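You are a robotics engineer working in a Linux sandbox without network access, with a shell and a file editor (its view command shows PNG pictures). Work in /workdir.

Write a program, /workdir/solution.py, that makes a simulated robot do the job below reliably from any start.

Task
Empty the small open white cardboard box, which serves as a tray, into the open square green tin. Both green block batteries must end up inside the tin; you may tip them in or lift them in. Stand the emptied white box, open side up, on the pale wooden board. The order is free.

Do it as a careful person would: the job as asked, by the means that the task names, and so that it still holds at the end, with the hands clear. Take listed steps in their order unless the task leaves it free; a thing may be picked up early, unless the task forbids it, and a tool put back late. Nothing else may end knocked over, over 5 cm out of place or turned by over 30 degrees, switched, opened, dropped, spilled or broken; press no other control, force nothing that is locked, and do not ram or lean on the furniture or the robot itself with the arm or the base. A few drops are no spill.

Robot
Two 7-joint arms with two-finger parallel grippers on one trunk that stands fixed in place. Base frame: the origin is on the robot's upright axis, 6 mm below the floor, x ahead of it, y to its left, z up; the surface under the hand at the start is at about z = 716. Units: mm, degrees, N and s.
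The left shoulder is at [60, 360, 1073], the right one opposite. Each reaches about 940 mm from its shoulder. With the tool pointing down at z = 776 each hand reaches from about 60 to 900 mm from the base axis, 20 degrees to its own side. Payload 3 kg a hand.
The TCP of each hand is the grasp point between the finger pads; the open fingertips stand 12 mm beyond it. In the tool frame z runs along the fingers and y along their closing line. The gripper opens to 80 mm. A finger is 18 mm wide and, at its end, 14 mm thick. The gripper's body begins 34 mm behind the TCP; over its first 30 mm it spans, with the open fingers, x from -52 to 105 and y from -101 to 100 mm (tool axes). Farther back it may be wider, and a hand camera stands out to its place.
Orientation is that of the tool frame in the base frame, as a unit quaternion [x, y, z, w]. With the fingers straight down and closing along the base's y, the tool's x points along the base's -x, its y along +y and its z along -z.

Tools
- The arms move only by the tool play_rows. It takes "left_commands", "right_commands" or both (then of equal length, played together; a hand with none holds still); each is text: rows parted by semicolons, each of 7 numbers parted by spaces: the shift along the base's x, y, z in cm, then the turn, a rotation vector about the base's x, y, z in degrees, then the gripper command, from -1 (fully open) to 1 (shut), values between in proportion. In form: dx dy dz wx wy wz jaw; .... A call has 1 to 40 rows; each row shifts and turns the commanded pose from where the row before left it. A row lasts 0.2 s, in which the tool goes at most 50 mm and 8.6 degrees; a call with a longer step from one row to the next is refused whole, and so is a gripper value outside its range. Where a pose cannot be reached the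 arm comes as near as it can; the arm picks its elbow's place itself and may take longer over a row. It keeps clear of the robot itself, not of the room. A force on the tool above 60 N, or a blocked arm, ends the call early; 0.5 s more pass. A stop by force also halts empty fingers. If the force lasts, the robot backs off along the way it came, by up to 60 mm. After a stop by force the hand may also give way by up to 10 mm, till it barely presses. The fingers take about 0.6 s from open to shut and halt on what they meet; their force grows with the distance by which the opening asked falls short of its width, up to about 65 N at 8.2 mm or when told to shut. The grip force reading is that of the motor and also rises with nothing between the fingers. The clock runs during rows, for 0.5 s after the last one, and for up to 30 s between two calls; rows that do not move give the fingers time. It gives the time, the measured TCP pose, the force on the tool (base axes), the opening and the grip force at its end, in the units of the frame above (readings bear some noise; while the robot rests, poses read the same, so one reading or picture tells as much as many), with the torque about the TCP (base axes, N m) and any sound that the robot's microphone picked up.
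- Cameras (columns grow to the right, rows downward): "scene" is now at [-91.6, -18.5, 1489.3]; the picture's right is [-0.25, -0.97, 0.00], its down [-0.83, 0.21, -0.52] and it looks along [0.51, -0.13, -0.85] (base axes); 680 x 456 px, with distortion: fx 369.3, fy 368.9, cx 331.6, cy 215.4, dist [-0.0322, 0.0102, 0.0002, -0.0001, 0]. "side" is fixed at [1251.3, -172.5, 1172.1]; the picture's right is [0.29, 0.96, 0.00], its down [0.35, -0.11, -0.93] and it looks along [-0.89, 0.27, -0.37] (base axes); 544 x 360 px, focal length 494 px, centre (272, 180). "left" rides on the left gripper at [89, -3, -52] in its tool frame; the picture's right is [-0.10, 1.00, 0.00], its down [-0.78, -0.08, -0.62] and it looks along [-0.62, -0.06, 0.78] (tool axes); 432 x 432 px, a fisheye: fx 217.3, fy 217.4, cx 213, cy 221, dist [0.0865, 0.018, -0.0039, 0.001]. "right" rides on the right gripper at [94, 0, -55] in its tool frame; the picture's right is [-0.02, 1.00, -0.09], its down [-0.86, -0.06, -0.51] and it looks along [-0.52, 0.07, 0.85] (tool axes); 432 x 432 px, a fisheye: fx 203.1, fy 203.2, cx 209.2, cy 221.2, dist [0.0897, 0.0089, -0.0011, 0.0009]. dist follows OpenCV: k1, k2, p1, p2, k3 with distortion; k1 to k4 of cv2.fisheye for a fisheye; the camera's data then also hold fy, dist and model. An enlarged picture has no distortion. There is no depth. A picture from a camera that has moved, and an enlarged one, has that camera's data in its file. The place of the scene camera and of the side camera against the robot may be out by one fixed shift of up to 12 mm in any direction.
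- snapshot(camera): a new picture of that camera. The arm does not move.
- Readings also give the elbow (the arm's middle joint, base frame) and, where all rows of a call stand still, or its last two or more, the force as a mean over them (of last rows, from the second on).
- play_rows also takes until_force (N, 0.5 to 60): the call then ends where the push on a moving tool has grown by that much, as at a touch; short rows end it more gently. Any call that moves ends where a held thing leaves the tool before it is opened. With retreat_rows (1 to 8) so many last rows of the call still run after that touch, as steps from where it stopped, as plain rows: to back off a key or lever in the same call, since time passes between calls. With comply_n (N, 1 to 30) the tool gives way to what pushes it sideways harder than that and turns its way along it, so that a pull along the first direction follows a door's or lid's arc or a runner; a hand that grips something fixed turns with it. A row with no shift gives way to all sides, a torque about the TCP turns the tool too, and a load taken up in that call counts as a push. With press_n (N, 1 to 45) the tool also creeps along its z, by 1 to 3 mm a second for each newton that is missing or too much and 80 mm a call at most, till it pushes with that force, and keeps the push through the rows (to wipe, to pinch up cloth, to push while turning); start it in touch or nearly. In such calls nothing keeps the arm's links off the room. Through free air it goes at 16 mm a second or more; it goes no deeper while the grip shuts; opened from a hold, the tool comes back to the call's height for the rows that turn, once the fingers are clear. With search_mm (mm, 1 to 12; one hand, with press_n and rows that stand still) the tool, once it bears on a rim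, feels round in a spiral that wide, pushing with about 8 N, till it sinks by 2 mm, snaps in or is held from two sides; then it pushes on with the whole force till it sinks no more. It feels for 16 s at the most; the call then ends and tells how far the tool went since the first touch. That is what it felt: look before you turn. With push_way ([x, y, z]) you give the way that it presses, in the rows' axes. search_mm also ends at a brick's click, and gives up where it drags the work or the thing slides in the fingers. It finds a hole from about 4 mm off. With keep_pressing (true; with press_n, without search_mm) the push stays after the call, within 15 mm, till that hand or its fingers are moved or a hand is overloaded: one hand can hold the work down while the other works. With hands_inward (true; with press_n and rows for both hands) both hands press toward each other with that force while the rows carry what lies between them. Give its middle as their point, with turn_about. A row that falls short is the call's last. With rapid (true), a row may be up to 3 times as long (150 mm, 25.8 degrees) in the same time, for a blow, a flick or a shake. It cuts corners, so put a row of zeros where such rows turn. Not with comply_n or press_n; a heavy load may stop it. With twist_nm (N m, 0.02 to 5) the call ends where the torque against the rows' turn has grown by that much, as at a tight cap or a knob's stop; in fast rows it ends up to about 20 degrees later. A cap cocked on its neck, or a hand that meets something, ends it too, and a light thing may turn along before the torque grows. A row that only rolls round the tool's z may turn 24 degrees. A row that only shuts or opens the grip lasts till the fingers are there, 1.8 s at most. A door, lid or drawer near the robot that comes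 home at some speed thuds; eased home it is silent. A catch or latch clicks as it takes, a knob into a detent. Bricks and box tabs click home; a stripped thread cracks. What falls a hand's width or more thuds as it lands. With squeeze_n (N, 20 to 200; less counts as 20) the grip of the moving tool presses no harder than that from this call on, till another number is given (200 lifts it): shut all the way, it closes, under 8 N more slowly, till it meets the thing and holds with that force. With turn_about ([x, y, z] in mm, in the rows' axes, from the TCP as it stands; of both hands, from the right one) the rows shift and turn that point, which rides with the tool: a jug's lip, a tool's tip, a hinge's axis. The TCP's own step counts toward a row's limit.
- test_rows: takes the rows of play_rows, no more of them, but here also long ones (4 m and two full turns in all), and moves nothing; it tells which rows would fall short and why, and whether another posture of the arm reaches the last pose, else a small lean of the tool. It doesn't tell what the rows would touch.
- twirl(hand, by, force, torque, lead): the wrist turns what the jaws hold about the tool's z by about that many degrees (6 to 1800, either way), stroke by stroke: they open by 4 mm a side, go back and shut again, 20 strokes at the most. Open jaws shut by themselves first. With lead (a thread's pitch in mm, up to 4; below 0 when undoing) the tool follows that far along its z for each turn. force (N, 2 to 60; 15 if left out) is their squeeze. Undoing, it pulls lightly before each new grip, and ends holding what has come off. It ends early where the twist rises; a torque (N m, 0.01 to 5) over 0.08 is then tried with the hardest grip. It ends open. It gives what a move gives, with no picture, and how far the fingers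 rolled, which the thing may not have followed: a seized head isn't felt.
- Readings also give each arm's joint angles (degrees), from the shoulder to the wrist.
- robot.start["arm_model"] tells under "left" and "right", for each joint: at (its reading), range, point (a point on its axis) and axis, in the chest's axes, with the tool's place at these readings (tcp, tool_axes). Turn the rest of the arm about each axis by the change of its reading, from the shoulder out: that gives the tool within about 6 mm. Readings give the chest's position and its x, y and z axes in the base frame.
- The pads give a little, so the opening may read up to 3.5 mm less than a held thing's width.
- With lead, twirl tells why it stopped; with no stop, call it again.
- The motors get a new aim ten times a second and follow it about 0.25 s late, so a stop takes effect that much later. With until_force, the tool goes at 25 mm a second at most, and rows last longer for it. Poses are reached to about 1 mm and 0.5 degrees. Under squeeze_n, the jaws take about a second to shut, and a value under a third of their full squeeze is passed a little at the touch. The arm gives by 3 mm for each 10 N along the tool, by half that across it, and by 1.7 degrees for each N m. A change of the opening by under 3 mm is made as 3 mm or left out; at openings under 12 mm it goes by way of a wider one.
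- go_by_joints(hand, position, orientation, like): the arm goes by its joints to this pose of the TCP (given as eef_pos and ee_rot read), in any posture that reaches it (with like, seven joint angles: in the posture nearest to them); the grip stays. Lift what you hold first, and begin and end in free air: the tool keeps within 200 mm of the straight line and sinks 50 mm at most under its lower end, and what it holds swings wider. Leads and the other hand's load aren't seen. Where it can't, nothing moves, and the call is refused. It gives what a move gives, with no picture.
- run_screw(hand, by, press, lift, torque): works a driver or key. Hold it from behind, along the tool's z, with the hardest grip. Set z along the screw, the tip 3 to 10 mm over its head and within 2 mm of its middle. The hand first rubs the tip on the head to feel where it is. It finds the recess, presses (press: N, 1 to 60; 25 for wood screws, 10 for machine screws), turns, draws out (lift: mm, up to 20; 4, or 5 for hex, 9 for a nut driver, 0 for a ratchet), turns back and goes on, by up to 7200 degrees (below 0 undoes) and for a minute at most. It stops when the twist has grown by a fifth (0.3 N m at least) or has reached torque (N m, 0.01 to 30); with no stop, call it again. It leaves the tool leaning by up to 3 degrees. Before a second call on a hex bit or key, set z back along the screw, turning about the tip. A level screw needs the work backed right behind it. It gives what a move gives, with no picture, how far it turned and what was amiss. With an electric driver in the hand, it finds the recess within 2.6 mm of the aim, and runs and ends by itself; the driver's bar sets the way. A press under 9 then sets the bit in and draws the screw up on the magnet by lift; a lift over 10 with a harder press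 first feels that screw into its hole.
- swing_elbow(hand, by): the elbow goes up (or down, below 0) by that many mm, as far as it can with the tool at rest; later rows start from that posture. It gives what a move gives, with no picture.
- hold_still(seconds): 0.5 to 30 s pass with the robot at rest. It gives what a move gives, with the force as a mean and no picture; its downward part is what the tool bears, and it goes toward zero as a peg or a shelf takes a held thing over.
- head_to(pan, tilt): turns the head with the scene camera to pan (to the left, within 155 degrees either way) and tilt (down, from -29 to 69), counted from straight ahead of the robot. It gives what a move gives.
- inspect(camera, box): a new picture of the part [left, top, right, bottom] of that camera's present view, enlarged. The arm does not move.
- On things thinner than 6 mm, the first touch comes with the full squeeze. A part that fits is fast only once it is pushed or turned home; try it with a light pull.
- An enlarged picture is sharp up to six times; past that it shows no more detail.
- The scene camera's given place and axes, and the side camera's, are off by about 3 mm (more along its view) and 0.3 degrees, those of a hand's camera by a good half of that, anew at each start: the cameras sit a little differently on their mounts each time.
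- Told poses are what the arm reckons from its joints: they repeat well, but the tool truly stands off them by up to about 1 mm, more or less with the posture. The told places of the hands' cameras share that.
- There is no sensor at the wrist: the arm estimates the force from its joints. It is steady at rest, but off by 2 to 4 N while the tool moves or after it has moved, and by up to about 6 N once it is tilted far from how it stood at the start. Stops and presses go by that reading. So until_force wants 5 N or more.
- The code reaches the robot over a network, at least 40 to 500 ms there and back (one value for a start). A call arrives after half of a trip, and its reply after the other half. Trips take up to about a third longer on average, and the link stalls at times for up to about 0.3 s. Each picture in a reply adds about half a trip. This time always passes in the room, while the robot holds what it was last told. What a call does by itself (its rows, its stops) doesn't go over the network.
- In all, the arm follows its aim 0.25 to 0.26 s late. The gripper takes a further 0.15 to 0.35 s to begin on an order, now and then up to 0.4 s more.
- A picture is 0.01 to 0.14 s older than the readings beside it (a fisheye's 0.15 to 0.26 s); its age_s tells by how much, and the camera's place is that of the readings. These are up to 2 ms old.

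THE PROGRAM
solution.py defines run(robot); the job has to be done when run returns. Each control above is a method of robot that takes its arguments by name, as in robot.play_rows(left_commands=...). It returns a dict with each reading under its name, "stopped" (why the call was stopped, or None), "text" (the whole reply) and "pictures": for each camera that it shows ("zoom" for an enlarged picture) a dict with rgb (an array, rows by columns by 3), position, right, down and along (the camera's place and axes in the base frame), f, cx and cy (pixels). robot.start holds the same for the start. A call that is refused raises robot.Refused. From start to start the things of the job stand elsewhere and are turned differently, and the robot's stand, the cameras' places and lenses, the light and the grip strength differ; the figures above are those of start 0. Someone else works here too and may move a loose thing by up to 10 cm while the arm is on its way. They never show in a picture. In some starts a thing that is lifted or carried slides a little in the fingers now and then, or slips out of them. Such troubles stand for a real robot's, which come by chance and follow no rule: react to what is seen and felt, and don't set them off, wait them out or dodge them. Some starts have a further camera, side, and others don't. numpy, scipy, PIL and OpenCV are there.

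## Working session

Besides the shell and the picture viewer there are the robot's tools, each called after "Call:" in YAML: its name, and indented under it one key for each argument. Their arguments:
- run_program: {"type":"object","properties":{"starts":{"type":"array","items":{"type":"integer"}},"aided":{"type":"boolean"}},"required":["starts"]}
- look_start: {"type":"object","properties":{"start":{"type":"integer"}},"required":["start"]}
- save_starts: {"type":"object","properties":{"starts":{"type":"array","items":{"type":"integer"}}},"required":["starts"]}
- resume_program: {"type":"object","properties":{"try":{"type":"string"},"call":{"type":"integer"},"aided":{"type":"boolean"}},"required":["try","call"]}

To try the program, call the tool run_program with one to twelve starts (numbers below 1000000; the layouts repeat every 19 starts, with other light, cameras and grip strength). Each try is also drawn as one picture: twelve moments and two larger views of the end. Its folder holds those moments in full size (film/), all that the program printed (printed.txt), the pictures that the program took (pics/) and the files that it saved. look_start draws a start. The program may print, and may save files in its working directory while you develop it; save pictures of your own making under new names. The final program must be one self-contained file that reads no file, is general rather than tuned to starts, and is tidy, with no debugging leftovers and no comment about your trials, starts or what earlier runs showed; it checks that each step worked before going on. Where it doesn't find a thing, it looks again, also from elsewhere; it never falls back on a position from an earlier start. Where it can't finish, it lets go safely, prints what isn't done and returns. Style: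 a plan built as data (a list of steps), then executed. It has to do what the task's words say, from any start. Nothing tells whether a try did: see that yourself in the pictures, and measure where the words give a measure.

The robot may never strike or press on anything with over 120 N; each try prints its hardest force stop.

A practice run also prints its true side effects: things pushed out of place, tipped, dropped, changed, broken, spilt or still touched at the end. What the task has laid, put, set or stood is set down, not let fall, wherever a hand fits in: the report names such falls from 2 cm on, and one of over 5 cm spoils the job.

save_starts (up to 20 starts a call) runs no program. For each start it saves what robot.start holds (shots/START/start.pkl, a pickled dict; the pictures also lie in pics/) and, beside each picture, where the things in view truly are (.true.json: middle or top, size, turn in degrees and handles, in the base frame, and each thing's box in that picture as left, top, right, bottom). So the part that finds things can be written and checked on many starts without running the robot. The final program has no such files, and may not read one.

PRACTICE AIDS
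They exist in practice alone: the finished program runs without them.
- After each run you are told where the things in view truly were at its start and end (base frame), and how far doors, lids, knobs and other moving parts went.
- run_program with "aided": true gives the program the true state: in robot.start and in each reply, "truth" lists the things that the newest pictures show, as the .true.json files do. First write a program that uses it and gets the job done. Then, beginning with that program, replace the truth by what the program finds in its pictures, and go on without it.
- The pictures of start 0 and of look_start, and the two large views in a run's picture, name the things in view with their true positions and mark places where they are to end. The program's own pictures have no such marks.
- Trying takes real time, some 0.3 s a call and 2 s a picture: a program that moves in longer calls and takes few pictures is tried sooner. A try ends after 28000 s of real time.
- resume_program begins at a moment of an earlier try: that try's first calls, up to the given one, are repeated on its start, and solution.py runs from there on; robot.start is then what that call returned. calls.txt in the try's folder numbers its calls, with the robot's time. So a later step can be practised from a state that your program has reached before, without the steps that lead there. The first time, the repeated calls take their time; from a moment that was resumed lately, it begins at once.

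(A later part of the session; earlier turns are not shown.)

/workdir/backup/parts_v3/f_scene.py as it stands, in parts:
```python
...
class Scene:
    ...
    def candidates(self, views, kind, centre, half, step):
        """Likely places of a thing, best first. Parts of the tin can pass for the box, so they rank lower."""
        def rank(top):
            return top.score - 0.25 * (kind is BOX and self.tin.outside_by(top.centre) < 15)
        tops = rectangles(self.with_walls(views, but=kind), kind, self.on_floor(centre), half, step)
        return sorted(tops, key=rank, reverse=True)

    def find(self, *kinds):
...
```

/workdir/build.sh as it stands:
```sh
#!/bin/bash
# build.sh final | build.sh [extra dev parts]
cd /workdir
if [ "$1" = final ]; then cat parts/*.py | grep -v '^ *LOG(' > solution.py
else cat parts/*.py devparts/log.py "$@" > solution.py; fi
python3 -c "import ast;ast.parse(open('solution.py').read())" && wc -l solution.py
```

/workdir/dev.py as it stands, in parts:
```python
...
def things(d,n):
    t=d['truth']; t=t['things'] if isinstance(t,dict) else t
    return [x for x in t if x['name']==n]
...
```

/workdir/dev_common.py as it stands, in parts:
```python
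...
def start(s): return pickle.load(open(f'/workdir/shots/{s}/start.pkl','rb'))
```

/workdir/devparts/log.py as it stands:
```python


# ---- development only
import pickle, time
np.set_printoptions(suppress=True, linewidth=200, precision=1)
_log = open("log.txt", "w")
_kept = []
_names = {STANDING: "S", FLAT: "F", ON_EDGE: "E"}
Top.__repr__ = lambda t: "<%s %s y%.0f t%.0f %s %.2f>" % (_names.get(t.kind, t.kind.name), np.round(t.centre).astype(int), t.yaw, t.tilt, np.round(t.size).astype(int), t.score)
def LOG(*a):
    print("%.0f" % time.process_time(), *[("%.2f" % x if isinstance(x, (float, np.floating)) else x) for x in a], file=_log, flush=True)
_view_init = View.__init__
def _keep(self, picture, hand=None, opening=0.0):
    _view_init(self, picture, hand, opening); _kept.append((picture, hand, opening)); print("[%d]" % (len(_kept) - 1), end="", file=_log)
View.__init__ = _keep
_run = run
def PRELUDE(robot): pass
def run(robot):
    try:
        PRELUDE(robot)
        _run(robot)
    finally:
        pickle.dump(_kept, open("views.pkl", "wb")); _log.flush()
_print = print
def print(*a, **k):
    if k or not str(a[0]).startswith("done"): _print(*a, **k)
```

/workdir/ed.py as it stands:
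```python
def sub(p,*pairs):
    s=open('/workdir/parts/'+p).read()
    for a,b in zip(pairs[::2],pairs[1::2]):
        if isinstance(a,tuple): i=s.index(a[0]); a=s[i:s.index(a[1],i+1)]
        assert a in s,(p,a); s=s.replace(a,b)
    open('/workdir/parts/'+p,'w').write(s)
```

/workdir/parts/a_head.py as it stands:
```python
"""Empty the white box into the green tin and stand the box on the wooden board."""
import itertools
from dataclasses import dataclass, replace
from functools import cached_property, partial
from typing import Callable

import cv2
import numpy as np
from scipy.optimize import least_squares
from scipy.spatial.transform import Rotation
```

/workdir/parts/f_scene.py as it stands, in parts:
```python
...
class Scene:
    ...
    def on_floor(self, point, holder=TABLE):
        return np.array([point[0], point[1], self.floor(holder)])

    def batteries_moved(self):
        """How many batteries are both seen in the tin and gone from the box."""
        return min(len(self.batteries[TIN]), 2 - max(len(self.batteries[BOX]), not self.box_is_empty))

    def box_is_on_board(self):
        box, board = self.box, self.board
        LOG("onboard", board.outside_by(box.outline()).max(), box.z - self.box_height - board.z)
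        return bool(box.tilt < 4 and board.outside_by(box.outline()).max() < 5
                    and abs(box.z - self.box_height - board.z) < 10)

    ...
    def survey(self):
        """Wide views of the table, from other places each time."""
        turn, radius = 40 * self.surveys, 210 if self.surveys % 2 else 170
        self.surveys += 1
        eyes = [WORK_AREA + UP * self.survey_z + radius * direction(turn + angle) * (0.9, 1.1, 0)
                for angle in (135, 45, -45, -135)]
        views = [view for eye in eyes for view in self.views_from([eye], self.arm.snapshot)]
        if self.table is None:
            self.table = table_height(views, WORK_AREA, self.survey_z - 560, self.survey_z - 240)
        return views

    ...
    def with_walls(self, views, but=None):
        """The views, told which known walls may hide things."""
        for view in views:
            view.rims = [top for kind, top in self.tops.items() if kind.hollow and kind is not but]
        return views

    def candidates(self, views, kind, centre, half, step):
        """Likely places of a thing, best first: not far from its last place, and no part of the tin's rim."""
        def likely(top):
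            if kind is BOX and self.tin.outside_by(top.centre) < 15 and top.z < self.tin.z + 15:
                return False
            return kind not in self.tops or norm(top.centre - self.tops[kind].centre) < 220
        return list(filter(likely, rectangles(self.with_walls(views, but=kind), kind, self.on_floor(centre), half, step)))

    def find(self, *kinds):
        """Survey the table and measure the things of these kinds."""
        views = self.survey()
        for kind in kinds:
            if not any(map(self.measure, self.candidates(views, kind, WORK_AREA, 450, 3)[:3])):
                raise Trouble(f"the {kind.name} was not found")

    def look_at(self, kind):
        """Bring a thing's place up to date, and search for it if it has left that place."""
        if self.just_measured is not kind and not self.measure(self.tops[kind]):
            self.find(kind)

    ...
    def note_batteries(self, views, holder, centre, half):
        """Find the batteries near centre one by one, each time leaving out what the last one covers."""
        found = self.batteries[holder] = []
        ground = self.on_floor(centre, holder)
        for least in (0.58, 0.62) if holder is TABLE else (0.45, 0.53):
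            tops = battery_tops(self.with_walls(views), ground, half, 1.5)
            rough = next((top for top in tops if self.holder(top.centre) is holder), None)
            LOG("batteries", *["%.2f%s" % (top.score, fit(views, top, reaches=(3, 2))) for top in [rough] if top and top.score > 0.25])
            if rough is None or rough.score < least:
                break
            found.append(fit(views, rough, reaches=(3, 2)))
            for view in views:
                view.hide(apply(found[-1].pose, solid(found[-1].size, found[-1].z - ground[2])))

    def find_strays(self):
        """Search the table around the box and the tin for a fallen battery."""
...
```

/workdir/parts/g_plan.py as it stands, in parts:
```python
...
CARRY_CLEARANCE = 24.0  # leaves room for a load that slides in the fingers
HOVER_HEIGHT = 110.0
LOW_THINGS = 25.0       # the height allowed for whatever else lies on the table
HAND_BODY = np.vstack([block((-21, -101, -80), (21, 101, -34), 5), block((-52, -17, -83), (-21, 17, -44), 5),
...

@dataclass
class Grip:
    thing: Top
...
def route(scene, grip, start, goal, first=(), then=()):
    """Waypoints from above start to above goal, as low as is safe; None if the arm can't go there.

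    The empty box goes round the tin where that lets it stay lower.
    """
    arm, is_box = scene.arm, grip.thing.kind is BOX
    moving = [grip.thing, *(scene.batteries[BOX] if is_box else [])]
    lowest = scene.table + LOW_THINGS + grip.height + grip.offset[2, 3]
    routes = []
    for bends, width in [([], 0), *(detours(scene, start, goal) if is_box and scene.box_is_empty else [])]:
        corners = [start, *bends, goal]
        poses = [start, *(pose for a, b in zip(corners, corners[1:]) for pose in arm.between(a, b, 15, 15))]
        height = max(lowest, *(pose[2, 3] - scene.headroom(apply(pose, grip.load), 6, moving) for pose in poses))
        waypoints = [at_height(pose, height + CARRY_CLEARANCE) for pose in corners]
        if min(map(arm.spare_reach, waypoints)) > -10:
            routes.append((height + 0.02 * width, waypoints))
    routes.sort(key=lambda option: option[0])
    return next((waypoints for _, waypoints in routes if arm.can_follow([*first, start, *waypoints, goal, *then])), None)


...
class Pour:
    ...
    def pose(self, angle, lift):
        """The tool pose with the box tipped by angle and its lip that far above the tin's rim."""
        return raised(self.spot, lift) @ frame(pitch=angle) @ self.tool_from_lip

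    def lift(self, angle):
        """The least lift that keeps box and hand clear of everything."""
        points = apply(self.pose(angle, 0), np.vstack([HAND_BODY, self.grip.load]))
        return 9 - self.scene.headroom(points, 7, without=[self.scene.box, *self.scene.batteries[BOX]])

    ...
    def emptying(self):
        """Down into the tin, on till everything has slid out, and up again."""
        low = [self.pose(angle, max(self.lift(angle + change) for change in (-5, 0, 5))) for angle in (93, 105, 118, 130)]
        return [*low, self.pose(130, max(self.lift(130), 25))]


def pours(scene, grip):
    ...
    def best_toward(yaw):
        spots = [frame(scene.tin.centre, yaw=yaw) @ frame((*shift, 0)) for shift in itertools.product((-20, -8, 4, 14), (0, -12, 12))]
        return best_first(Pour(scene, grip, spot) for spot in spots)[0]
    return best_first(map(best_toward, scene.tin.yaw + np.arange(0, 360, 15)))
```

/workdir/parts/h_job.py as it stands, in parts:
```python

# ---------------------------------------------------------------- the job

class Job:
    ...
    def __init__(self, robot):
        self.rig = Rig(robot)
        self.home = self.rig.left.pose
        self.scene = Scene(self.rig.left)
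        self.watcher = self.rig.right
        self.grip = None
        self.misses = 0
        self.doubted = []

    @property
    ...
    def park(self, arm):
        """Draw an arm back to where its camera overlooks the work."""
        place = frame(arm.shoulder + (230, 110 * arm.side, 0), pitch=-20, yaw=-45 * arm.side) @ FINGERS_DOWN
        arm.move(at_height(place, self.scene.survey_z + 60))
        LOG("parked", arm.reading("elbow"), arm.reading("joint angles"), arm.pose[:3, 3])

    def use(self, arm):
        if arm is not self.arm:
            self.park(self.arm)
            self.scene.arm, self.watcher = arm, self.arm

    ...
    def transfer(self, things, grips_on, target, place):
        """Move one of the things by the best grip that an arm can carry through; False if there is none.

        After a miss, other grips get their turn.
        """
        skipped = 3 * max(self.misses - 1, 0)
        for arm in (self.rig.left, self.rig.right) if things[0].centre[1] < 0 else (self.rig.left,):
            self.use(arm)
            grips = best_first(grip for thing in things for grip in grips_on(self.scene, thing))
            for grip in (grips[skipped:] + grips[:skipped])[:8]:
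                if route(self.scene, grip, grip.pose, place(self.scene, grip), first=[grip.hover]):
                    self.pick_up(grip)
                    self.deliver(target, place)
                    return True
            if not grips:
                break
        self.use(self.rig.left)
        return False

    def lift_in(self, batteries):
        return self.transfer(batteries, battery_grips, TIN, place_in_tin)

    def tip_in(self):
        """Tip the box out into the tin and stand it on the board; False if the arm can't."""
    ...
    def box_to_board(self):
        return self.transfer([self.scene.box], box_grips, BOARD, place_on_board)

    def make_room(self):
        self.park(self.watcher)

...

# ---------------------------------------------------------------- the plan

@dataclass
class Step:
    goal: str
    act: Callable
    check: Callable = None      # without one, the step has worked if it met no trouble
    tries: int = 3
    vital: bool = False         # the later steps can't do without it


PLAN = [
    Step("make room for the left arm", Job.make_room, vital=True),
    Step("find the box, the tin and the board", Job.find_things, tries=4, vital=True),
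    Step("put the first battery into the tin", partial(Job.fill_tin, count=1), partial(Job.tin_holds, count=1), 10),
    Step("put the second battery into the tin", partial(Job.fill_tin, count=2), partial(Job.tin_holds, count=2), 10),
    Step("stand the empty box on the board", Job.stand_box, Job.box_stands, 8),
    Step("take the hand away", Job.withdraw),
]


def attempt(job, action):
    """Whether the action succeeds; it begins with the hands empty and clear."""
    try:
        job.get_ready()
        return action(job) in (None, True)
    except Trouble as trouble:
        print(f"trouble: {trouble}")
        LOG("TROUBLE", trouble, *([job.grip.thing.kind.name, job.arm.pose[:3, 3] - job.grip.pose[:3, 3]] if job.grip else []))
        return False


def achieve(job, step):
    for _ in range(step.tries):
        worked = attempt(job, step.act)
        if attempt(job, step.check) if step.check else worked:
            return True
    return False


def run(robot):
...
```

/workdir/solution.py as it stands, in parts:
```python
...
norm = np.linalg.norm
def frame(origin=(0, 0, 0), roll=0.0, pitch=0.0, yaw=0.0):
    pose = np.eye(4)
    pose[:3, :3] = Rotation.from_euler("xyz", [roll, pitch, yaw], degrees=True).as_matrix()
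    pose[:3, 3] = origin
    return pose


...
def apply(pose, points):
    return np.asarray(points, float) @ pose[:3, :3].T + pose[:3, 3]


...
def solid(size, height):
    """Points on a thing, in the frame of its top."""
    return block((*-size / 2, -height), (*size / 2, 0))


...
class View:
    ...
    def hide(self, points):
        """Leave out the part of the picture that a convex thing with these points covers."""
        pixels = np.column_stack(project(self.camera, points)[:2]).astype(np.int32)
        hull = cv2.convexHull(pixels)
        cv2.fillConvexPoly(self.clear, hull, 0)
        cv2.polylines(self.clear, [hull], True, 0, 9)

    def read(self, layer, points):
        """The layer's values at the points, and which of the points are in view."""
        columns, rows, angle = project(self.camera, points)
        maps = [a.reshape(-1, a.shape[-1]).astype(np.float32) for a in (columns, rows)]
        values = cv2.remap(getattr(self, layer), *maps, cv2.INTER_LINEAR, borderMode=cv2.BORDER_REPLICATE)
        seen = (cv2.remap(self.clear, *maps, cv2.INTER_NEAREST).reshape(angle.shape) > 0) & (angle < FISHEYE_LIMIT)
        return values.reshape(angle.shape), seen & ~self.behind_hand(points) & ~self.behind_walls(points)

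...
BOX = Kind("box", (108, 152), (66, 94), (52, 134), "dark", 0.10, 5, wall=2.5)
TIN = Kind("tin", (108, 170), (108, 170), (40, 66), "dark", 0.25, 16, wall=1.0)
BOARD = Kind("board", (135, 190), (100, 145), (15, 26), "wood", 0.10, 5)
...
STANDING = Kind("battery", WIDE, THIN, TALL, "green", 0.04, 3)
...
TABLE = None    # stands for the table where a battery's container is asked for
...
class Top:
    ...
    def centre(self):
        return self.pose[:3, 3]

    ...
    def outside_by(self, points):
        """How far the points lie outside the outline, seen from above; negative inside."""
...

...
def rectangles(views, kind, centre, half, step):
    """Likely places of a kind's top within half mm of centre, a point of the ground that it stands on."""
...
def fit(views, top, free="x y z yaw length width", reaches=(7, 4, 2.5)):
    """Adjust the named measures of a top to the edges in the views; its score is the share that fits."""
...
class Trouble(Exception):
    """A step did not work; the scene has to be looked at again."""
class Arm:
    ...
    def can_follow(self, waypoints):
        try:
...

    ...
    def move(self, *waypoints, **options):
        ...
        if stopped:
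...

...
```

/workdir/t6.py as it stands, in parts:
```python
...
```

```bash
cd /workdir && cp -r parts backup/parts_v5 && python3 - <<'E'
from ed import sub
sub('a_head.py','''"""Empty the white box into the green tin and stand the box on the wooden board."""''','''"""Empty the white box into the green tin and stand the box on the wooden board.

Each thing is found as a rectangle on which several views of a hand camera agree. The batteries are lifted into
the tin one by one, or tipped in where the fingers have no room; the box is carried by a pinch on its wall.
Every step is checked by a new look and repeated from whatever that shows.
"""''')
sub('f_scene.py','''        return list(filter(likely, rectangles(self.with_walls(views, but=kind), kind, self.on_floor(centre), half, step)))
''','''        tops = rectangles(self.with_walls(views, but=kind), kind, self.on_floor(centre), half, step)
        return list(filter(likely, tops))
''','        if self.table is None:\n','        if not self.tops:\n',
'''            found.append(fit(views, rough, reaches=(3, 2)))
            for view in views:
                view.hide(apply(found[-1].pose, solid(found[-1].size, found[-1].z - ground[2])))
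''','''            fine = fit(views, rough, reaches=(3, 2))
            battery = fine if norm(fine.centre - rough.centre) < 8 else rough
            found.append(battery)
            for view in views:
                view.hide(apply(battery.pose, solid(battery.size, battery.z - ground[2])))
''')
sub('g_plan.py','''    return next((waypoints for _, waypoints in routes if arm.can_follow([*first, start, *waypoints, goal, *then])), None)
''','''    for _, waypoints in sorted(routes, key=lambda option: option[0]):
        if arm.can_follow([*first, start, *waypoints, goal, *then]):
            return waypoints
    return None
''','    routes.sort(key=lambda option: option[0])\n','',
'''        low = [self.pose(angle, max(self.lift(angle + change) for change in (-5, 0, 5))) for angle in (93, 105, 118, 130)]
''','''        low = [self.pose(angle, max(self.lift(angle + change) for change in (-5, 0, 5)))
               for angle in (93, 105, 118, 130)]
''','''        spots = [frame(scene.tin.centre, yaw=yaw) @ frame((*shift, 0)) for shift in itertools.product((-20, -8, 4, 14), (0, -12, 12))]
''','''        shifts = itertools.product((-20, -8, 4, 14), (0, -12, 12))
        spots = [frame(scene.tin.centre, yaw=yaw) @ frame((*shift, 0)) for shift in shifts]
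''','HOVER_HEIGHT = 110.0\n','HOVER_HEIGHT = 110.0    # of the TCP above a thing\'s foot before the hand comes down\n')
s=open('parts/h_job.py').read()
i,j=s.index('    def make_room('),s.index('@dataclass\nclass Step')
s=s[:i]+'''
# ---------------------------------------------------------------- the plan

def make_room(job):
    job.park(job.watcher)


def find_things(job):
    job.scene.find(BOARD, TIN, BOX)


def fill_tin(job, count):
    """Lift a battery in. Tip in one that can't be gripped; move the box if it is too far or in the way."""
    scene = job.scene
    scene.look_at(BOX)
    if scene.batteries_moved() >= count:
        return
    filled = not scene.box_is_empty
    batteries = scene.batteries[BOX] if filled else scene.find_strays()
    stubborn = filled and (job.misses >= 3 or not batteries)
    if not stubborn and job.lift_in(batteries):
        return
    on_board = scene.board.outside_by(scene.box.centre) < 0
    if filled and (on_board or stubborn or batteries[0].kind is not STANDING) and job.tip_in():
        return
    if on_board or not job.box_to_board():
        raise Trouble("no battery can be taken")


def tin_holds(job, count):
    job.scene.batteries[TABLE] = []
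    job.scene.look_at(TIN)
    job.scene.look_at(BOX)
    return job.scene.batteries_moved() >= count


def stand_box(job):
    job.scene.look_at(BOX)
    if not job.scene.box_is_on_board() and not job.box_to_board():
        raise Trouble("the box can't be taken")


def box_stands(job):
    job.scene.look_at(BOARD)
    job.scene.look_at(BOX)
    return job.scene.box_is_on_board() and job.scene.box_is_empty


def withdraw(job):
    job.arm.move(job.home)


'''+s[j:].replace('Job.','')
s=s.replace('---- the job','---- handling things')
open('parts/h_job.py','w').write(s)
sub('h_job.py','''        for arm in (self.rig.left, self.rig.right) if things[0].centre[1] < 0 else (self.rig.left,):
''','''        arms = [self.rig.left, self.rig.right] if things[0].centre[1] < 0 else [self.rig.left]
        for arm in arms:
''','''    def use(self, arm):
''','''    def use(self, arm):
        """Give the work to this arm."""
''','''        self.misses = 0
        self.doubted = []
''','''        self.misses = 0     # failed grasps in a row
        self.doubted = []   # places where a thing has seemed to have moved
''')
E
./build.sh final; awk 'length>120{print FILENAME": "FNR": "$0}' solution.py; grep -n "LOG\|open(\|pickle" solution.py; python3 - <<'E'
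import ast,re,collections
src=open('/workdir/solution.py').read(); t=ast.parse(src)
cnt=collections.Counter(re.findall(r'[A-Za-z_]\w*',src))
for n in ast.walk(t):
    nm=n.name if isinstance(n,(ast.FunctionDef,ast.ClassDef)) else n.id if isinstance(n,ast.Name) and isinstance(n.ctx,ast.Store) else n.attr if isinstance(n,ast.Attribute) and isinstance(n.ctx,ast.Store) else None
    if nm and cnt[nm]<2: print('unused',nm)
for f in ast.walk(t):
    if isinstance(f,ast.FunctionDef):
        st={n.id for n in ast.walk(f) if isinstance(n,ast.Name) and isinstance(n.ctx,ast.Store)}|{a.arg for a in f.args.args}
        ld={n.id for n in ast.walk(f) if isinstance(n,ast.Name) and isinstance(n.ctx,ast.Load)}
        if st-ld-{'_','self'}: print(f.name,st-ld)
print([m.start() for m in re.finditer(r'\n\n\n\n',src)], re.findall(r'[^\n]\n\n(?:def|class|@dataclass|# ---)[^\n]*',re.sub(r'# -{20}[^\n]*\n\n','',src)))
E
python3 t6.py | tail -1
```

```text
1159 solution.py
[15764] []
18  [  0 -37] h71 r56 tilt 0[]  [('glass plate', 35, 8)] 0.5
```

```bash
cd /workdir && python3 - <<'E'
s=open('solution.py').read(); print(s[15650:15850])
import re,glob
for f in glob.glob('parts/*.py'):
    t=open(f).read(); open(f,'w').write(re.sub(r'\n{4,}','\n\n\n',t))
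E
./build.sh final; python3 -c "
s=open('/workdir/solution.py').read(); print('\n\n\n\n' in s)"; md5sum solution.py
```

```text
  return apart([top for kind in (STANDING, FLAT, ON_EDGE) for top in rectangles(views, kind, centre, half, step)])



def green_within(views, rim):
    """The largest green area (square mm) that one o
1158 solution.py
False
639755bd23315d2cc29455fb47b313b3  solution.py
```

Call:
run_program:
  starts: [112,113,114,115,116,117,118,119,120,121,122,123]

```text
start 112: the program ran to its end; ended at 159 s after 103 calls; force stops 0; side effects: none; picture: runs/019_start112/film.png
truly, at the start (base frame, mm): block battery middle [799.0, 25.0, 732.0], turned -141.0 degrees; biscuit tin middle [591.0, -91.0, 729.0], turned -47.0 degrees; block battery middle [758.0, -8.0, 732.0], turned -141.0 degrees; inner box middle [778.0, 9.0, 735.0], turned -141.0 degrees; pine board top top [469.0, -282.0, 724.0], turned -63.0 degrees; pine board middle [469.0, -282.0, 715.0], turned -63.0 degrees; glass plate middle [661.0, -332.0, 710.0], turned -101.0 degrees
truly, at the end (base frame, mm): block battery middle [607.0, -78.0, 732.0], turned -141.0 degrees; biscuit tin middle [593.0, -93.0, 729.0], turned -47.0 degrees; block battery middle [578.0, -105.0, 732.0], turned -141.0 degrees; inner box middle [469.0, -284.0, 754.0], turned -153.0 degrees; pine board top top [469.0, -283.0, 724.0], turned -63.0 degrees; speaker carton middle [302.0, -873.0, 938.0], turned -136.0 degrees
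truly, parts that move: sound meter power button slides from 0 (shut) to 1 (open) mm: -0 at the start, -0 to -0 on the way, -0 at the end; sound meter hold button slides from 0 (shut) to 1 (open) mm: -0 at the start, -0 to -0 on the way, -0 at the end; music player minus button slides from 0 (shut) to 1 (open) mm: -0 at the start, -0 to -0 on the way, -0 at the end
done: make room for the left arm
done: find the box, the tin and the board
done: put the first battery into the tin
done: put the second battery into the tin
done: stand the empty box on the board
done: take the hand away

start 113: the program ran to its end; ended at 213 s after 142 calls; force stops 0; side effects: none; picture: runs/019_start113/film.png
truly, at the start (base frame, mm): block battery middle [803.0, 10.0, 750.0], turned -142.0 degrees; biscuit tin middle [629.0, -78.0, 747.0], turned -166.0 degrees; block battery middle [761.0, -23.0, 750.0], turned -142.0 degrees; inner box middle [782.0, -7.0, 753.0], turned -142.0 degrees; pine board top top [444.0, -277.0, 742.0], turned -59.0 degrees; glass plate middle [680.0, -280.0, 727.0], turned -149.0 degrees; pine board middle [444.0, -277.0, 733.0], turned -59.0 degrees; sound meter hold button middle [823.0, -233.0, 749.0], slid to -0.0 (shut 0.0, open 1.0); granite tile middle [647.0, -550.0, 731.0], turned -122.0 degrees; sound meter power button middle [821.0, -210.0, 749.0], slid to -0.0 (shut 0.0, open 1.0); biscuit tin lid middle [814.0, -441.0, 730.0], turned -103.0 degrees; sound meter middle [849.0, -219.0, 736.0], turned -85.0 degrees
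truly, at the end (base frame, mm): block battery middle [662.0, -42.0, 735.0], turned -167.0 degrees; biscuit tin middle [630.0, -72.0, 747.0], turned -164.0 degrees; block battery middle [608.0, -80.0, 750.0], turned -141.0 degrees; inner box middle [445.0, -278.0, 772.0], turned -150.0 degrees; pine board top top [445.0, -279.0, 742.0], turned -59.0 degrees
truly, parts that move: sound meter hold button slides from 0 (shut) to 1 (open) mm: -0 at the start, -0 to -0 on the way, -0 at the end; sound meter power button slides from 0 (shut) to 1 (open) mm: -0 at the start, -0 to -0 on the way, -0 at the end
done: make room for the left arm
done: find the box, the tin and the board
done: put the first battery into the tin
trouble: stopped in row 4 (left hand): the held thing left the tool
done: put the second battery into the tin
done: stand the empty box on the board
done: take the hand away

start 114: the program ran to its end; ended at 169 s after 103 calls; force stops 0; side effects: none; picture: runs/019_start114/film.png
truly, at the start (base frame, mm): block battery middle [773.0, 184.0, 742.0], turned -128.0 degrees; biscuit tin middle [595.0, 43.0, 739.0], turned -121.0 degrees; block battery middle [741.0, 143.0, 742.0], turned -128.0 degrees; inner box middle [757.0, 164.0, 745.0], turned -128.0 degrees; pine board top top [521.0, -182.0, 734.0], turned -38.0 degrees; glass plate middle [719.0, -169.0, 719.0], turned -159.0 degrees; pine board middle [521.0, -182.0, 725.0], turned -38.0 degrees; sound meter hold button middle [850.0, -40.0, 741.0], slid to -0.0 (shut 0.0, open 1.0); sound meter power button middle [841.0, -19.0, 741.0], slid to -0.0 (shut 0.0, open 1.0); sound meter middle [870.0, -18.0, 728.0], turned -64.0 degrees; biscuit tin lid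 middle [886.0, -254.0, 722.0], turned -132.0 degrees; granite tile middle [760.0, -400.0, 724.0], turned -93.0 degrees
truly, at the end (base frame, mm): block battery middle [606.0, 62.0, 742.0], turned -128.0 degrees; biscuit tin middle [595.0, 43.0, 739.0], turned -121.0 degrees; block battery middle [601.0, 14.0, 742.0], turned -129.0 degrees; inner box middle [520.0, -181.0, 764.0], turned -128.0 degrees; pine board top top [521.0, -182.0, 734.0], turned -38.0 degrees; speaker carton middle [490.0, -798.0, 948.0], turned -123.0 degrees
truly, parts that move: sound meter hold button slides from 0 (shut) to 1 (open) mm: -0 at the start, -0 to -0 on the way, -0 at the end; sound meter power button slides from 0 (shut) to 1 (open) mm: -0 at the start, -0 to -0 on the way, -0 at the end
done: make room for the left arm
done: find the box, the tin and the board
done: put the first battery into the tin
done: put the second battery into the tin
done: stand the empty box on the board
done: take the hand away

start 115: the program ran to its end; ended at 172 s after 103 calls; force stops 0; side effects: none; picture: runs/019_start115/film.png
truly, at the start (base frame, mm): block battery middle [763.0, 159.0, 839.0], turned -136.0 degrees; biscuit tin middle [597.0, 10.0, 839.0], turned 43.0 degrees; block battery middle [721.0, 117.0, 839.0], turned -136.0 degrees; inner box middle [742.0, 138.0, 843.0], turned -136.0 degrees; pine board top top [405.0, -208.0, 830.0], turned -32.0 degrees; glass plate middle [639.0, -222.0, 813.0], turned -130.0 degrees; pine board middle [405.0, -208.0, 820.0], turned -32.0 degrees; biscuit tin lid middle [813.0, -357.0, 817.0], turned -158.0 degrees; sound meter hold button middle [815.0, -92.0, 838.0], slid to -0.0 (shut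 0.0, open 1.0); sound meter power button middle [805.0, -68.0, 838.0], slid to -0.0 (shut 0.0, open 1.0); granite tile middle [645.0, -547.0, 818.0], turned -146.0 degrees; sound meter middle [839.0, -69.0, 823.0], turned -68.0 degrees
truly, at the end (base frame, mm): block battery middle [613.0, 26.0, 839.0], turned -135.0 degrees; biscuit tin middle [597.0, 10.0, 839.0], turned 43.0 degrees; block battery middle [578.0, -4.0, 839.0], turned -135.0 degrees; inner box middle [405.0, -206.0, 864.0], turned -121.0 degrees; pine board top top [405.0, -208.0, 830.0], turned -32.0 degrees
truly, parts that move: sound meter hold button slides from 0 (shut) to 1 (open) mm: -0 at the start, -0 to -0 on the way, -0 at the end; sound meter power button slides from 0 (shut) to 1 (open) mm: -0 at the start, -0 to -0 on the way, -0 at the end; black speaker card slot slides from 0 (shut) to 0 (open) mm: 0 at the start, 0 to 0 on the way, 0 at the end
done: make room for the left arm
done: find the box, the tin and the board
done: put the first battery into the tin
done: put the second battery into the tin
done: stand the empty box on the board
done: take the hand away

start 116: the program ran to its end; ended at 347 s after 228 calls; force stops 0; side effects: none; picture: runs/019_start116/film.png
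truly, at the start (base frame, mm): block battery middle [807.0, 170.0, 733.0], turned -130.0 degrees; biscuit tin middle [554.0, -6.0, 732.0], turned -31.0 degrees; block battery middle [773.0, 129.0, 733.0], turned -130.0 degrees; inner box middle [790.0, 149.0, 736.0], turned -130.0 degrees; pine board top top [537.0, -200.0, 725.0], turned -35.0 degrees; pine board middle [537.0, -200.0, 716.0], turned -35.0 degrees; glass plate middle [771.0, -134.0, 711.0], turned -140.0 degrees; granite tile middle [776.0, -427.0, 714.0], turned -118.0 degrees; biscuit tin lid middle [912.0, -271.0, 713.0], turned -71.0 degrees
truly, at the end (base frame, mm): block battery middle [544.0, -23.0, 733.0], turned -130.0 degrees; biscuit tin middle [555.0, -7.0, 732.0], turned -31.0 degrees; block battery middle [557.0, -47.0, 733.0], turned 59.0 degrees; inner box middle [538.0, -201.0, 755.0], turned -125.0 degrees; pine board top top [537.0, -200.0, 725.0], turned -35.0 degrees; speaker carton middle [495.0, -809.0, 942.0], turned -125.0 degrees
truly, parts that move: sound meter power button slides from 0 (shut) to 1 (open) mm: -0 at the start, -0 to -0 on the way, -0 at the end; sound meter hold button slides from 0 (shut) to 1 (open) mm: -0 at the start, -0 to -0 on the way, -0 at the end; music player minus button slides from 0 (shut) to 1 (open) mm: -0 at the start, -0 to -0 on the way, -0 at the end; music player plus button slides from 0 (shut) to 1 (open) mm: -0 at the start, -0 to -0 on the way, -0 at the end; music player play button slides from 0 (shut) to 1 (open) mm: -0 at the start, -0 to -0 on the way, -0 at the end
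done: make room for the left arm
done: find the box, the tin and the board
trouble: stopped in row 4 (left hand): the held thing left the tool
done: put the first battery into the tin
trouble: stopped in row 5 (left hand): the held thing left the tool
trouble: the tin seems to have moved
trouble: stopped in row 4 (left hand): the held thing left the tool
trouble: the box seems to have moved
done: put the second battery into the tin
done: stand the empty box on the board
done: take the hand away

start 117: the program ran to its end; ended at 182 s after 103 calls; force stops 0; side effects: none; picture: runs/019_start117/film.png
truly, at the start (base frame, mm): block battery middle [806.0, 243.0, 830.0], turned -131.0 degrees; biscuit tin middle [652.0, 122.0, 830.0], turned 45.0 degrees; block battery middle [767.0, 199.0, 830.0], turned -131.0 degrees; inner box middle [787.0, 221.0, 834.0], turned -131.0 degrees; pine board top top [481.0, -160.0, 822.0], turned -42.0 degrees; pine board middle [481.0, -160.0, 811.0], turned -42.0 degrees
truly, at the end (base frame, mm): block battery middle [669.0, 138.0, 831.0], turned -131.0 degrees; biscuit tin middle [652.0, 122.0, 830.0], turned 45.0 degrees; block battery middle [637.0, 104.0, 831.0], turned -131.0 degrees; inner box middle [481.0, -162.0, 855.0], turned -133.0 degrees; pine board top top [481.0, -160.0, 822.0], turned -42.0 degrees; speaker carton middle [428.0, -837.0, 1061.0], turned -127.0 degrees
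truly, parts that move: sound meter power button slides from 0 (shut) to 1 (open) mm: -0 at the start, -0 to -0 on the way, -0 at the end; sound meter hold button slides from 0 (shut) to 1 (open) mm: -0 at the start, -0 to -0 on the way, -0 at the end
done: make room for the left arm
done: find the box, the tin and the board
done: put the first battery into the tin
done: put the second battery into the tin
done: stand the empty box on the board
done: take the hand away

start 118: the program ran to its end; ended at 154 s after 103 calls; force stops 0; side effects: none; picture: runs/019_start118/film.png
truly, at the start (base frame, mm): block battery middle [793.0, 61.0, 756.0], turned -141.0 degrees; biscuit tin middle [583.0, -26.0, 753.0], turned 0.0 degrees; block battery middle [751.0, 28.0, 756.0], turned -141.0 degrees; inner box middle [772.0, 44.0, 759.0], turned -141.0 degrees; pine board top top [449.0, -238.0, 748.0], turned -35.0 degrees; glass plate middle [654.0, -239.0, 733.0], turned -109.0 degrees; pine board middle [449.0, -238.0, 739.0], turned -35.0 degrees; biscuit tin lid middle [795.0, -396.0, 736.0], turned -150.0 degrees
truly, at the end (base frame, mm): block battery middle [603.0, -3.0, 756.0], turned -126.0 degrees; biscuit tin middle [583.0, -26.0, 753.0], turned 0.0 degrees; block battery middle [562.0, -24.0, 756.0], turned -141.0 degrees; inner box middle [448.0, -236.0, 779.0], turned -125.0 degrees; pine board top top [449.0, -238.0, 748.0], turned -35.0 degrees
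truly, parts that move: sound meter hold button slides from 0 (shut) to 1 (open) mm: -0 at the start, -0 to -0 on the way, -0 at the end; sound meter power button slides from 0 (shut) to 1 (open) mm: -0 at the start, -0 to -0 on the way, -0 at the end
done: make room for the left arm
done: find the box, the tin and the board
done: put the first battery into the tin
done: put the second battery into the tin
done: stand the empty box on the board
done: take the hand away

start 119: the program ran to its end; ended at 169 s after 103 calls; force stops 0; side effects: none; picture: runs/019_start119/film.png
truly, at the start (base frame, mm): block battery middle [835.0, 217.0, 842.0], turned -129.0 degrees; biscuit tin middle [551.0, 9.0, 840.0], turned 131.0 degrees; block battery middle [797.0, 170.0, 842.0], turned -129.0 degrees; inner box middle [816.0, 193.0, 845.0], turned -129.0 degrees; pine board top top [515.0, -198.0, 833.0], turned -24.0 degrees; pine board middle [515.0, -198.0, 822.0], turned -24.0 degrees; glass plate middle [835.0, -135.0, 816.0], turned -119.0 degrees
truly, at the end (base frame, mm): block battery middle [517.0, 8.0, 842.0], turned -130.0 degrees; biscuit tin middle [551.0, 9.0, 840.0], turned 131.0 degrees; block battery middle [550.0, -30.0, 842.0], turned -130.0 degrees; inner box middle [516.0, -202.0, 867.0], turned -114.0 degrees; pine board top top [515.0, -198.0, 833.0], turned -24.0 degrees
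truly, parts that move: sound meter hold button slides from 0 (shut) to 2 (open) mm: -0 at the start, -0 to -0 on the way, -0 at the end; sound meter power button slides from 0 (shut) to 2 (open) mm: -0 at the start, -0 to -0 on the way, -0 at the end
done: make room for the left arm
done: find the box, the tin and the board
done: put the first battery into the tin
done: put the second battery into the tin
done: stand the empty box on the board
done: take the hand away

start 120: the program ran to its end; ended at 210 s after 103 calls; force stops 0; side effects: none; picture: runs/019_start120/film.png
truly, at the start (base frame, mm): block battery middle [849.0, 133.0, 769.0], turned -134.0 degrees; biscuit tin middle [729.0, -55.0, 769.0], turned -139.0 degrees; block battery middle [811.0, 94.0, 769.0], turned -134.0 degrees; inner box middle [830.0, 113.0, 773.0], turned -134.0 degrees; pine board top top [541.0, -227.0, 761.0], turned -54.0 degrees; pine board middle [541.0, -227.0, 752.0], turned -54.0 degrees; glass plate middle [805.0, -201.0, 746.0], turned -138.0 degrees
truly, at the end (base frame, mm): block battery middle [746.0, -41.0, 770.0], turned -133.0 degrees; biscuit tin middle [729.0, -55.0, 769.0], turned -139.0 degrees; block battery middle [714.0, -69.0, 770.0], turned -134.0 degrees; inner box middle [541.0, -228.0, 792.0], turned -144.0 degrees; pine board top top [541.0, -227.0, 761.0], turned -54.0 degrees
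truly, parts that move: sound meter hold button slides from 0 (shut) to 1 (open) mm: -0 at the start, -0 to -0 on the way, -0 at the end; sound meter power button slides from 0 (shut) to 1 (open) mm: -0 at the start, -0 to -0 on the way, -0 at the end
done: make room for the left arm
done: find the box, the tin and the board
done: put the first battery into the tin
done: put the second battery into the tin
done: stand the empty box on the board
done: take the hand away

start 121: the program ran to its end; ended at 173 s after 103 calls; force stops 0; side effects: none; picture: runs/019_start121/film.png
truly, at the start (base frame, mm): block battery middle [756.0, 151.0, 728.0], turned -132.0 degrees; biscuit tin middle [581.0, -45.0, 728.0], turned -136.0 degrees; block battery middle [721.0, 113.0, 728.0], turned -132.0 degrees; inner box middle [739.0, 132.0, 731.0], turned -132.0 degrees; pine board top top [459.0, -186.0, 721.0], turned -37.0 degrees; pine board middle [459.0, -186.0, 711.0], turned -37.0 degrees; glass plate middle [714.0, -160.0, 706.0], turned -128.0 degrees; granite tile middle [710.0, -446.0, 709.0], turned -143.0 degrees; biscuit tin lid middle [842.0, -294.0, 709.0], turned -165.0 degrees; sound meter hold button middle [883.0, -122.0, 727.0], slid to -0.0 (shut 0.0, open 1.0); sound meter power button middle [899.0, -106.0, 727.0], slid to -0.0 (shut 0.0, open 1.0); sound meter middle [910.0, -134.0, 715.0], turned -136.0 degrees
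truly, at the end (base frame, mm): block battery middle [565.0, -58.0, 729.0], turned -132.0 degrees; biscuit tin middle [581.0, -45.0, 728.0], turned -136.0 degrees; block battery middle [595.0, -30.0, 729.0], turned -133.0 degrees; inner box middle [458.0, -187.0, 750.0], turned -128.0 degrees; pine board top top [459.0, -187.0, 721.0], turned -37.0 degrees; speaker carton middle [404.0, -807.0, 938.0], turned -127.0 degrees
truly, parts that move: sound meter hold button slides from 0 (shut) to 1 (open) mm: -0 at the start, -0 to -0 on the way, -0 at the end; sound meter power button slides from 0 (shut) to 1 (open) mm: -0 at the start, -0 to -0 on the way, -0 at the end; music player minus button slides from 0 (shut) to 1 (open) mm: -0 at the start, -0 to -0 on the way, -0 at the end; music player plus button slides from 0 (shut) to 1 (open) mm: -0 at the start, -0 to -0 on the way, -0 at the end
done: make room for the left arm
done: find the box, the tin and the board
done: put the first battery into the tin
done: put the second battery into the tin
done: stand the empty box on the board
done: take the hand away

start 122: the program ran to its end; ended at 153 s after 103 calls; force stops 0; side effects: none; picture: runs/019_start122/film.png
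truly, at the start (base frame, mm): block battery middle [753.0, 156.0, 733.0], turned -135.0 degrees; biscuit tin middle [588.0, 7.0, 731.0], turned -95.0 degrees; block battery middle [716.0, 119.0, 733.0], turned -135.0 degrees; inner box middle [734.0, 137.0, 736.0], turned -135.0 degrees; pine board top top [435.0, -191.0, 725.0], turned -45.0 degrees; pine board middle [435.0, -191.0, 715.0], turned -45.0 degrees; glass plate middle [655.0, -171.0, 710.0], turned -168.0 degrees; granite tile middle [651.0, -447.0, 713.0], turned -159.0 degrees; spray bottle trigger middle [796.0, -517.0, 915.0], turned to -0.0 degrees (shut 0.0, open 20.0); biscuit tin lid middle [812.0, -301.0, 713.0], turned -128.0 degrees
truly, at the end (base frame, mm): block battery middle [568.0, 8.0, 733.0], turned -134.0 degrees; biscuit tin middle [588.0, 7.0, 731.0], turned -95.0 degrees; block battery middle [611.0, -18.0, 733.0], turned -134.0 degrees; inner box middle [434.0, -193.0, 754.0], turned -135.0 degrees; pine board top top [435.0, -191.0, 725.0], turned -45.0 degrees; speaker carton middle [359.0, -794.0, 937.0], turned -130.0 degrees
truly, parts that move: spray bottle trigger turns from 0 (shut) to 20 (open) degrees: -0 at the start, -0 to -0 on the way, -0 at the end; sound meter hold button slides from 0 (shut) to 1 (open) mm: -0 at the start, -0 to -0 on the way, -0 at the end; sound meter power button slides from 0 (shut) to 1 (open) mm: -0 at the start, -0 to -0 on the way, -0 at the end; music player minus button slides from 0 (shut) to 1 (open) mm: -0 at the start, -0 to -0 on the way, -0 at the end; music player plus button slides from 0 (shut) to 1 (open) mm: -0 at the start, -0 to -0 on the way, -0 at the end
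done: make room for the left arm
done: find the box, the tin and the board
done: put the first battery into the tin
done: put the second battery into the tin
done: stand the empty box on the board
done: take the hand away

start 123: the program ran to its end; ended at 156 s after 104 calls; force stops 0; side effects: none; picture: runs/019_start123/film.png
truly, at the start (base frame, mm): block battery middle [852.0, 80.0, 839.0], turned -140.0 degrees; biscuit tin middle [542.0, -62.0, 835.0], turned -144.0 degrees; block battery middle [806.0, 41.0, 839.0], turned -140.0 degrees; inner box middle [829.0, 61.0, 843.0], turned -140.0 degrees; pine board top top [467.0, -285.0, 830.0], turned -68.0 degrees; pine board middle [467.0, -285.0, 820.0], turned -68.0 degrees; glass plate middle [699.0, -287.0, 813.0], turned -161.0 degrees
truly, at the end (base frame, mm): block battery middle [562.0, -50.0, 839.0], turned -141.0 degrees; biscuit tin middle [543.0, -64.0, 835.0], turned -144.0 degrees; block battery middle [525.0, -79.0, 839.0], turned -140.0 degrees; inner box middle [467.0, -284.0, 864.0], turned -158.0 degrees; pine board top top [467.0, -285.0, 830.0], turned -68.0 degrees
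truly, parts that move: sound meter power button slides from 0 (shut) to 1 (open) mm: -0 at the start, -0 to -0 on the way, -0 at the end; sound meter hold button slides from 0 (shut) to 1 (open) mm: -0 at the start, -0 to -0 on the way, -0 at the end
done: make room for the left arm
done: find the box, the tin and the board
done: put the first battery into the tin
done: put the second battery into the tin
done: stand the empty box on the board
done: take the hand away
```

```bash
cd /workdir && cp solution.py backup/final_019.py; cp -r parts backup/parts_v6; ls runs/019_start116/film | tr '\n' ' '; ls runs/019_start116/pics | grep png | tail -4; python3 - <<'E'
import glob
from PIL import Image, ImageDraw
W=215; M=Image.new('RGB',(W*6,W*4))
for k,d in enumerate(sorted(glob.glob('runs/019_*'))):
    P=sorted(glob.glob(d+'/pics/*zoom*.png'))
    import json,numpy as np
    # last picture shows the box; the latest one centred near the tin shows the batteries
    idx={'113':-8,'116':-14}.get(d[-3:],-14)
    for j,p in enumerate((P[idx],P[-1])):
        im=Image.open(p).convert('RGB').resize((W,W)); ImageDraw.Draw(im).text((3,3),d[-3:],fill=(255,0,0)); M.paste(im,((k%3*2+j)*W,k//3*W))
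M.save('/tmp/ends.png')
E
```

```text
00_0s.png 01_19s.png 02_44s.png 03_62s.png 04_85s.png 05_110s.png 06_132s.png 07_169s.png 08_206s.png 09_244s.png 10_310s.png 11_347s.png 256_zoom.png
258_zoom.png
260_zoom.png
262_zoom.png
```

View /tmp/ends.png

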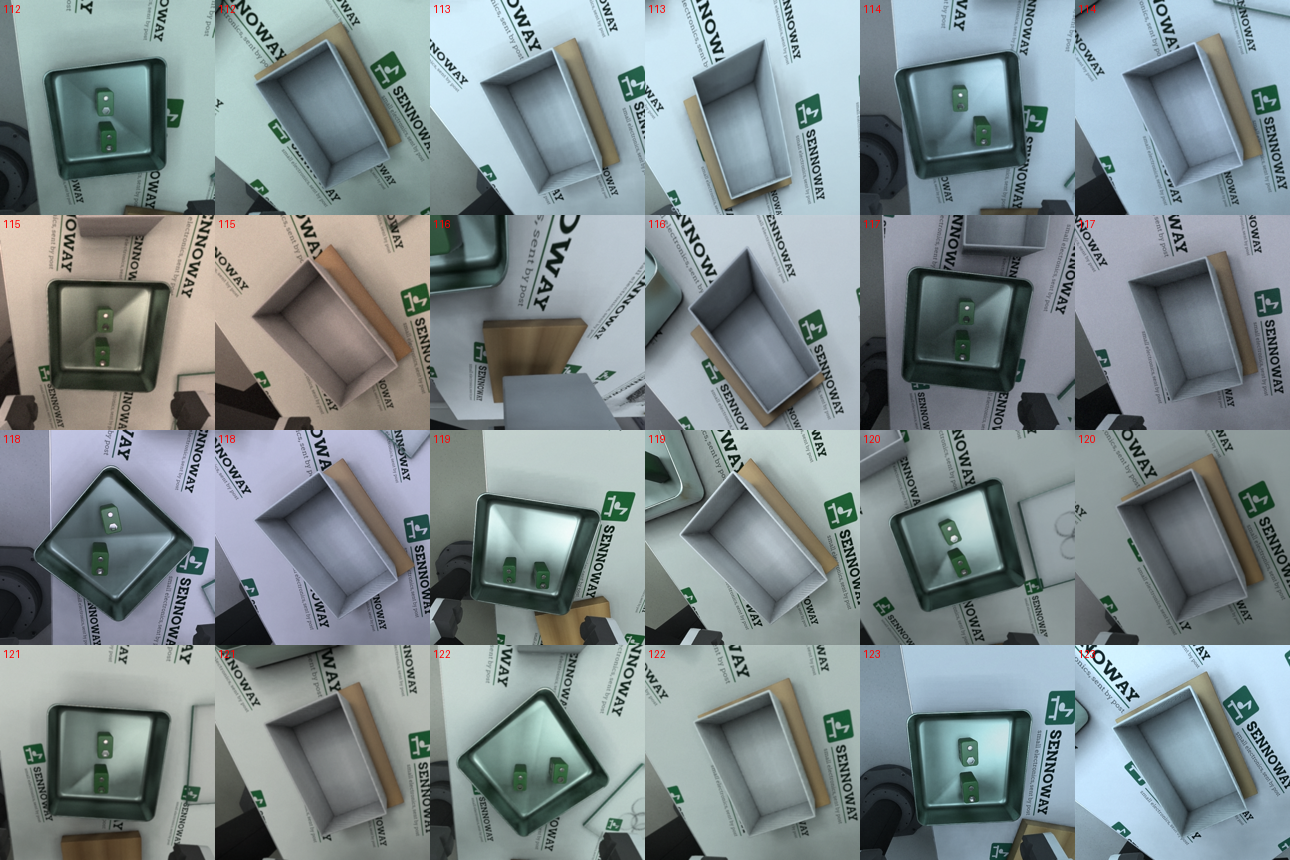

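```bash
cd /workdir && md5sum solution.py backup/final_019.py && wc -l solution.py && python3 -c "import ast;ast.parse(open('solution.py').read());print('ok')" && grep -nE "open\(|pickle|imread|imwrite|truth|np\.load|np\.save" solution.py; ls runs | tail -15; echo ---113; cat runs/019_start113/printed.txt; echo ---116; cat runs/019_start116/printed.txt; ls runs/019_start113
```

```text
639755bd23315d2cc29455fb47b313b3  solution.py
639755bd23315d2cc29455fb47b313b3  backup/final_019.py
1158 solution.py
ok
018_start18
018_start6
018_start9
019_start112
019_start113
019_start114
019_start115
019_start116
019_start117
019_start118
019_start119
019_start120
019_start121
019_start122
019_start123
---113
done: make room for the left arm
done: find the box, the tin and the board
done: put the first battery into the tin
trouble: stopped in row 4 (left hand): the held thing left the tool
done: put the second battery into the tin
done: stand the empty box on the board
done: take the hand away
---116
done: make room for the left arm
done: find the box, the tin and the board
trouble: stopped in row 4 (left hand): the held thing left the tool
done: put the first battery into the tin
trouble: stopped in row 5 (left hand): the held thing left the tool
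trouble: the tin seems to have moved
trouble: stopped in row 4 (left hand): the held thing left the tool
trouble: the box seems to have moved
done: put the second battery into the tin
done: stand the empty box on the board
done: take the hand away
calls.txt
film
film.png
pics
printed.txt
solution.py
```

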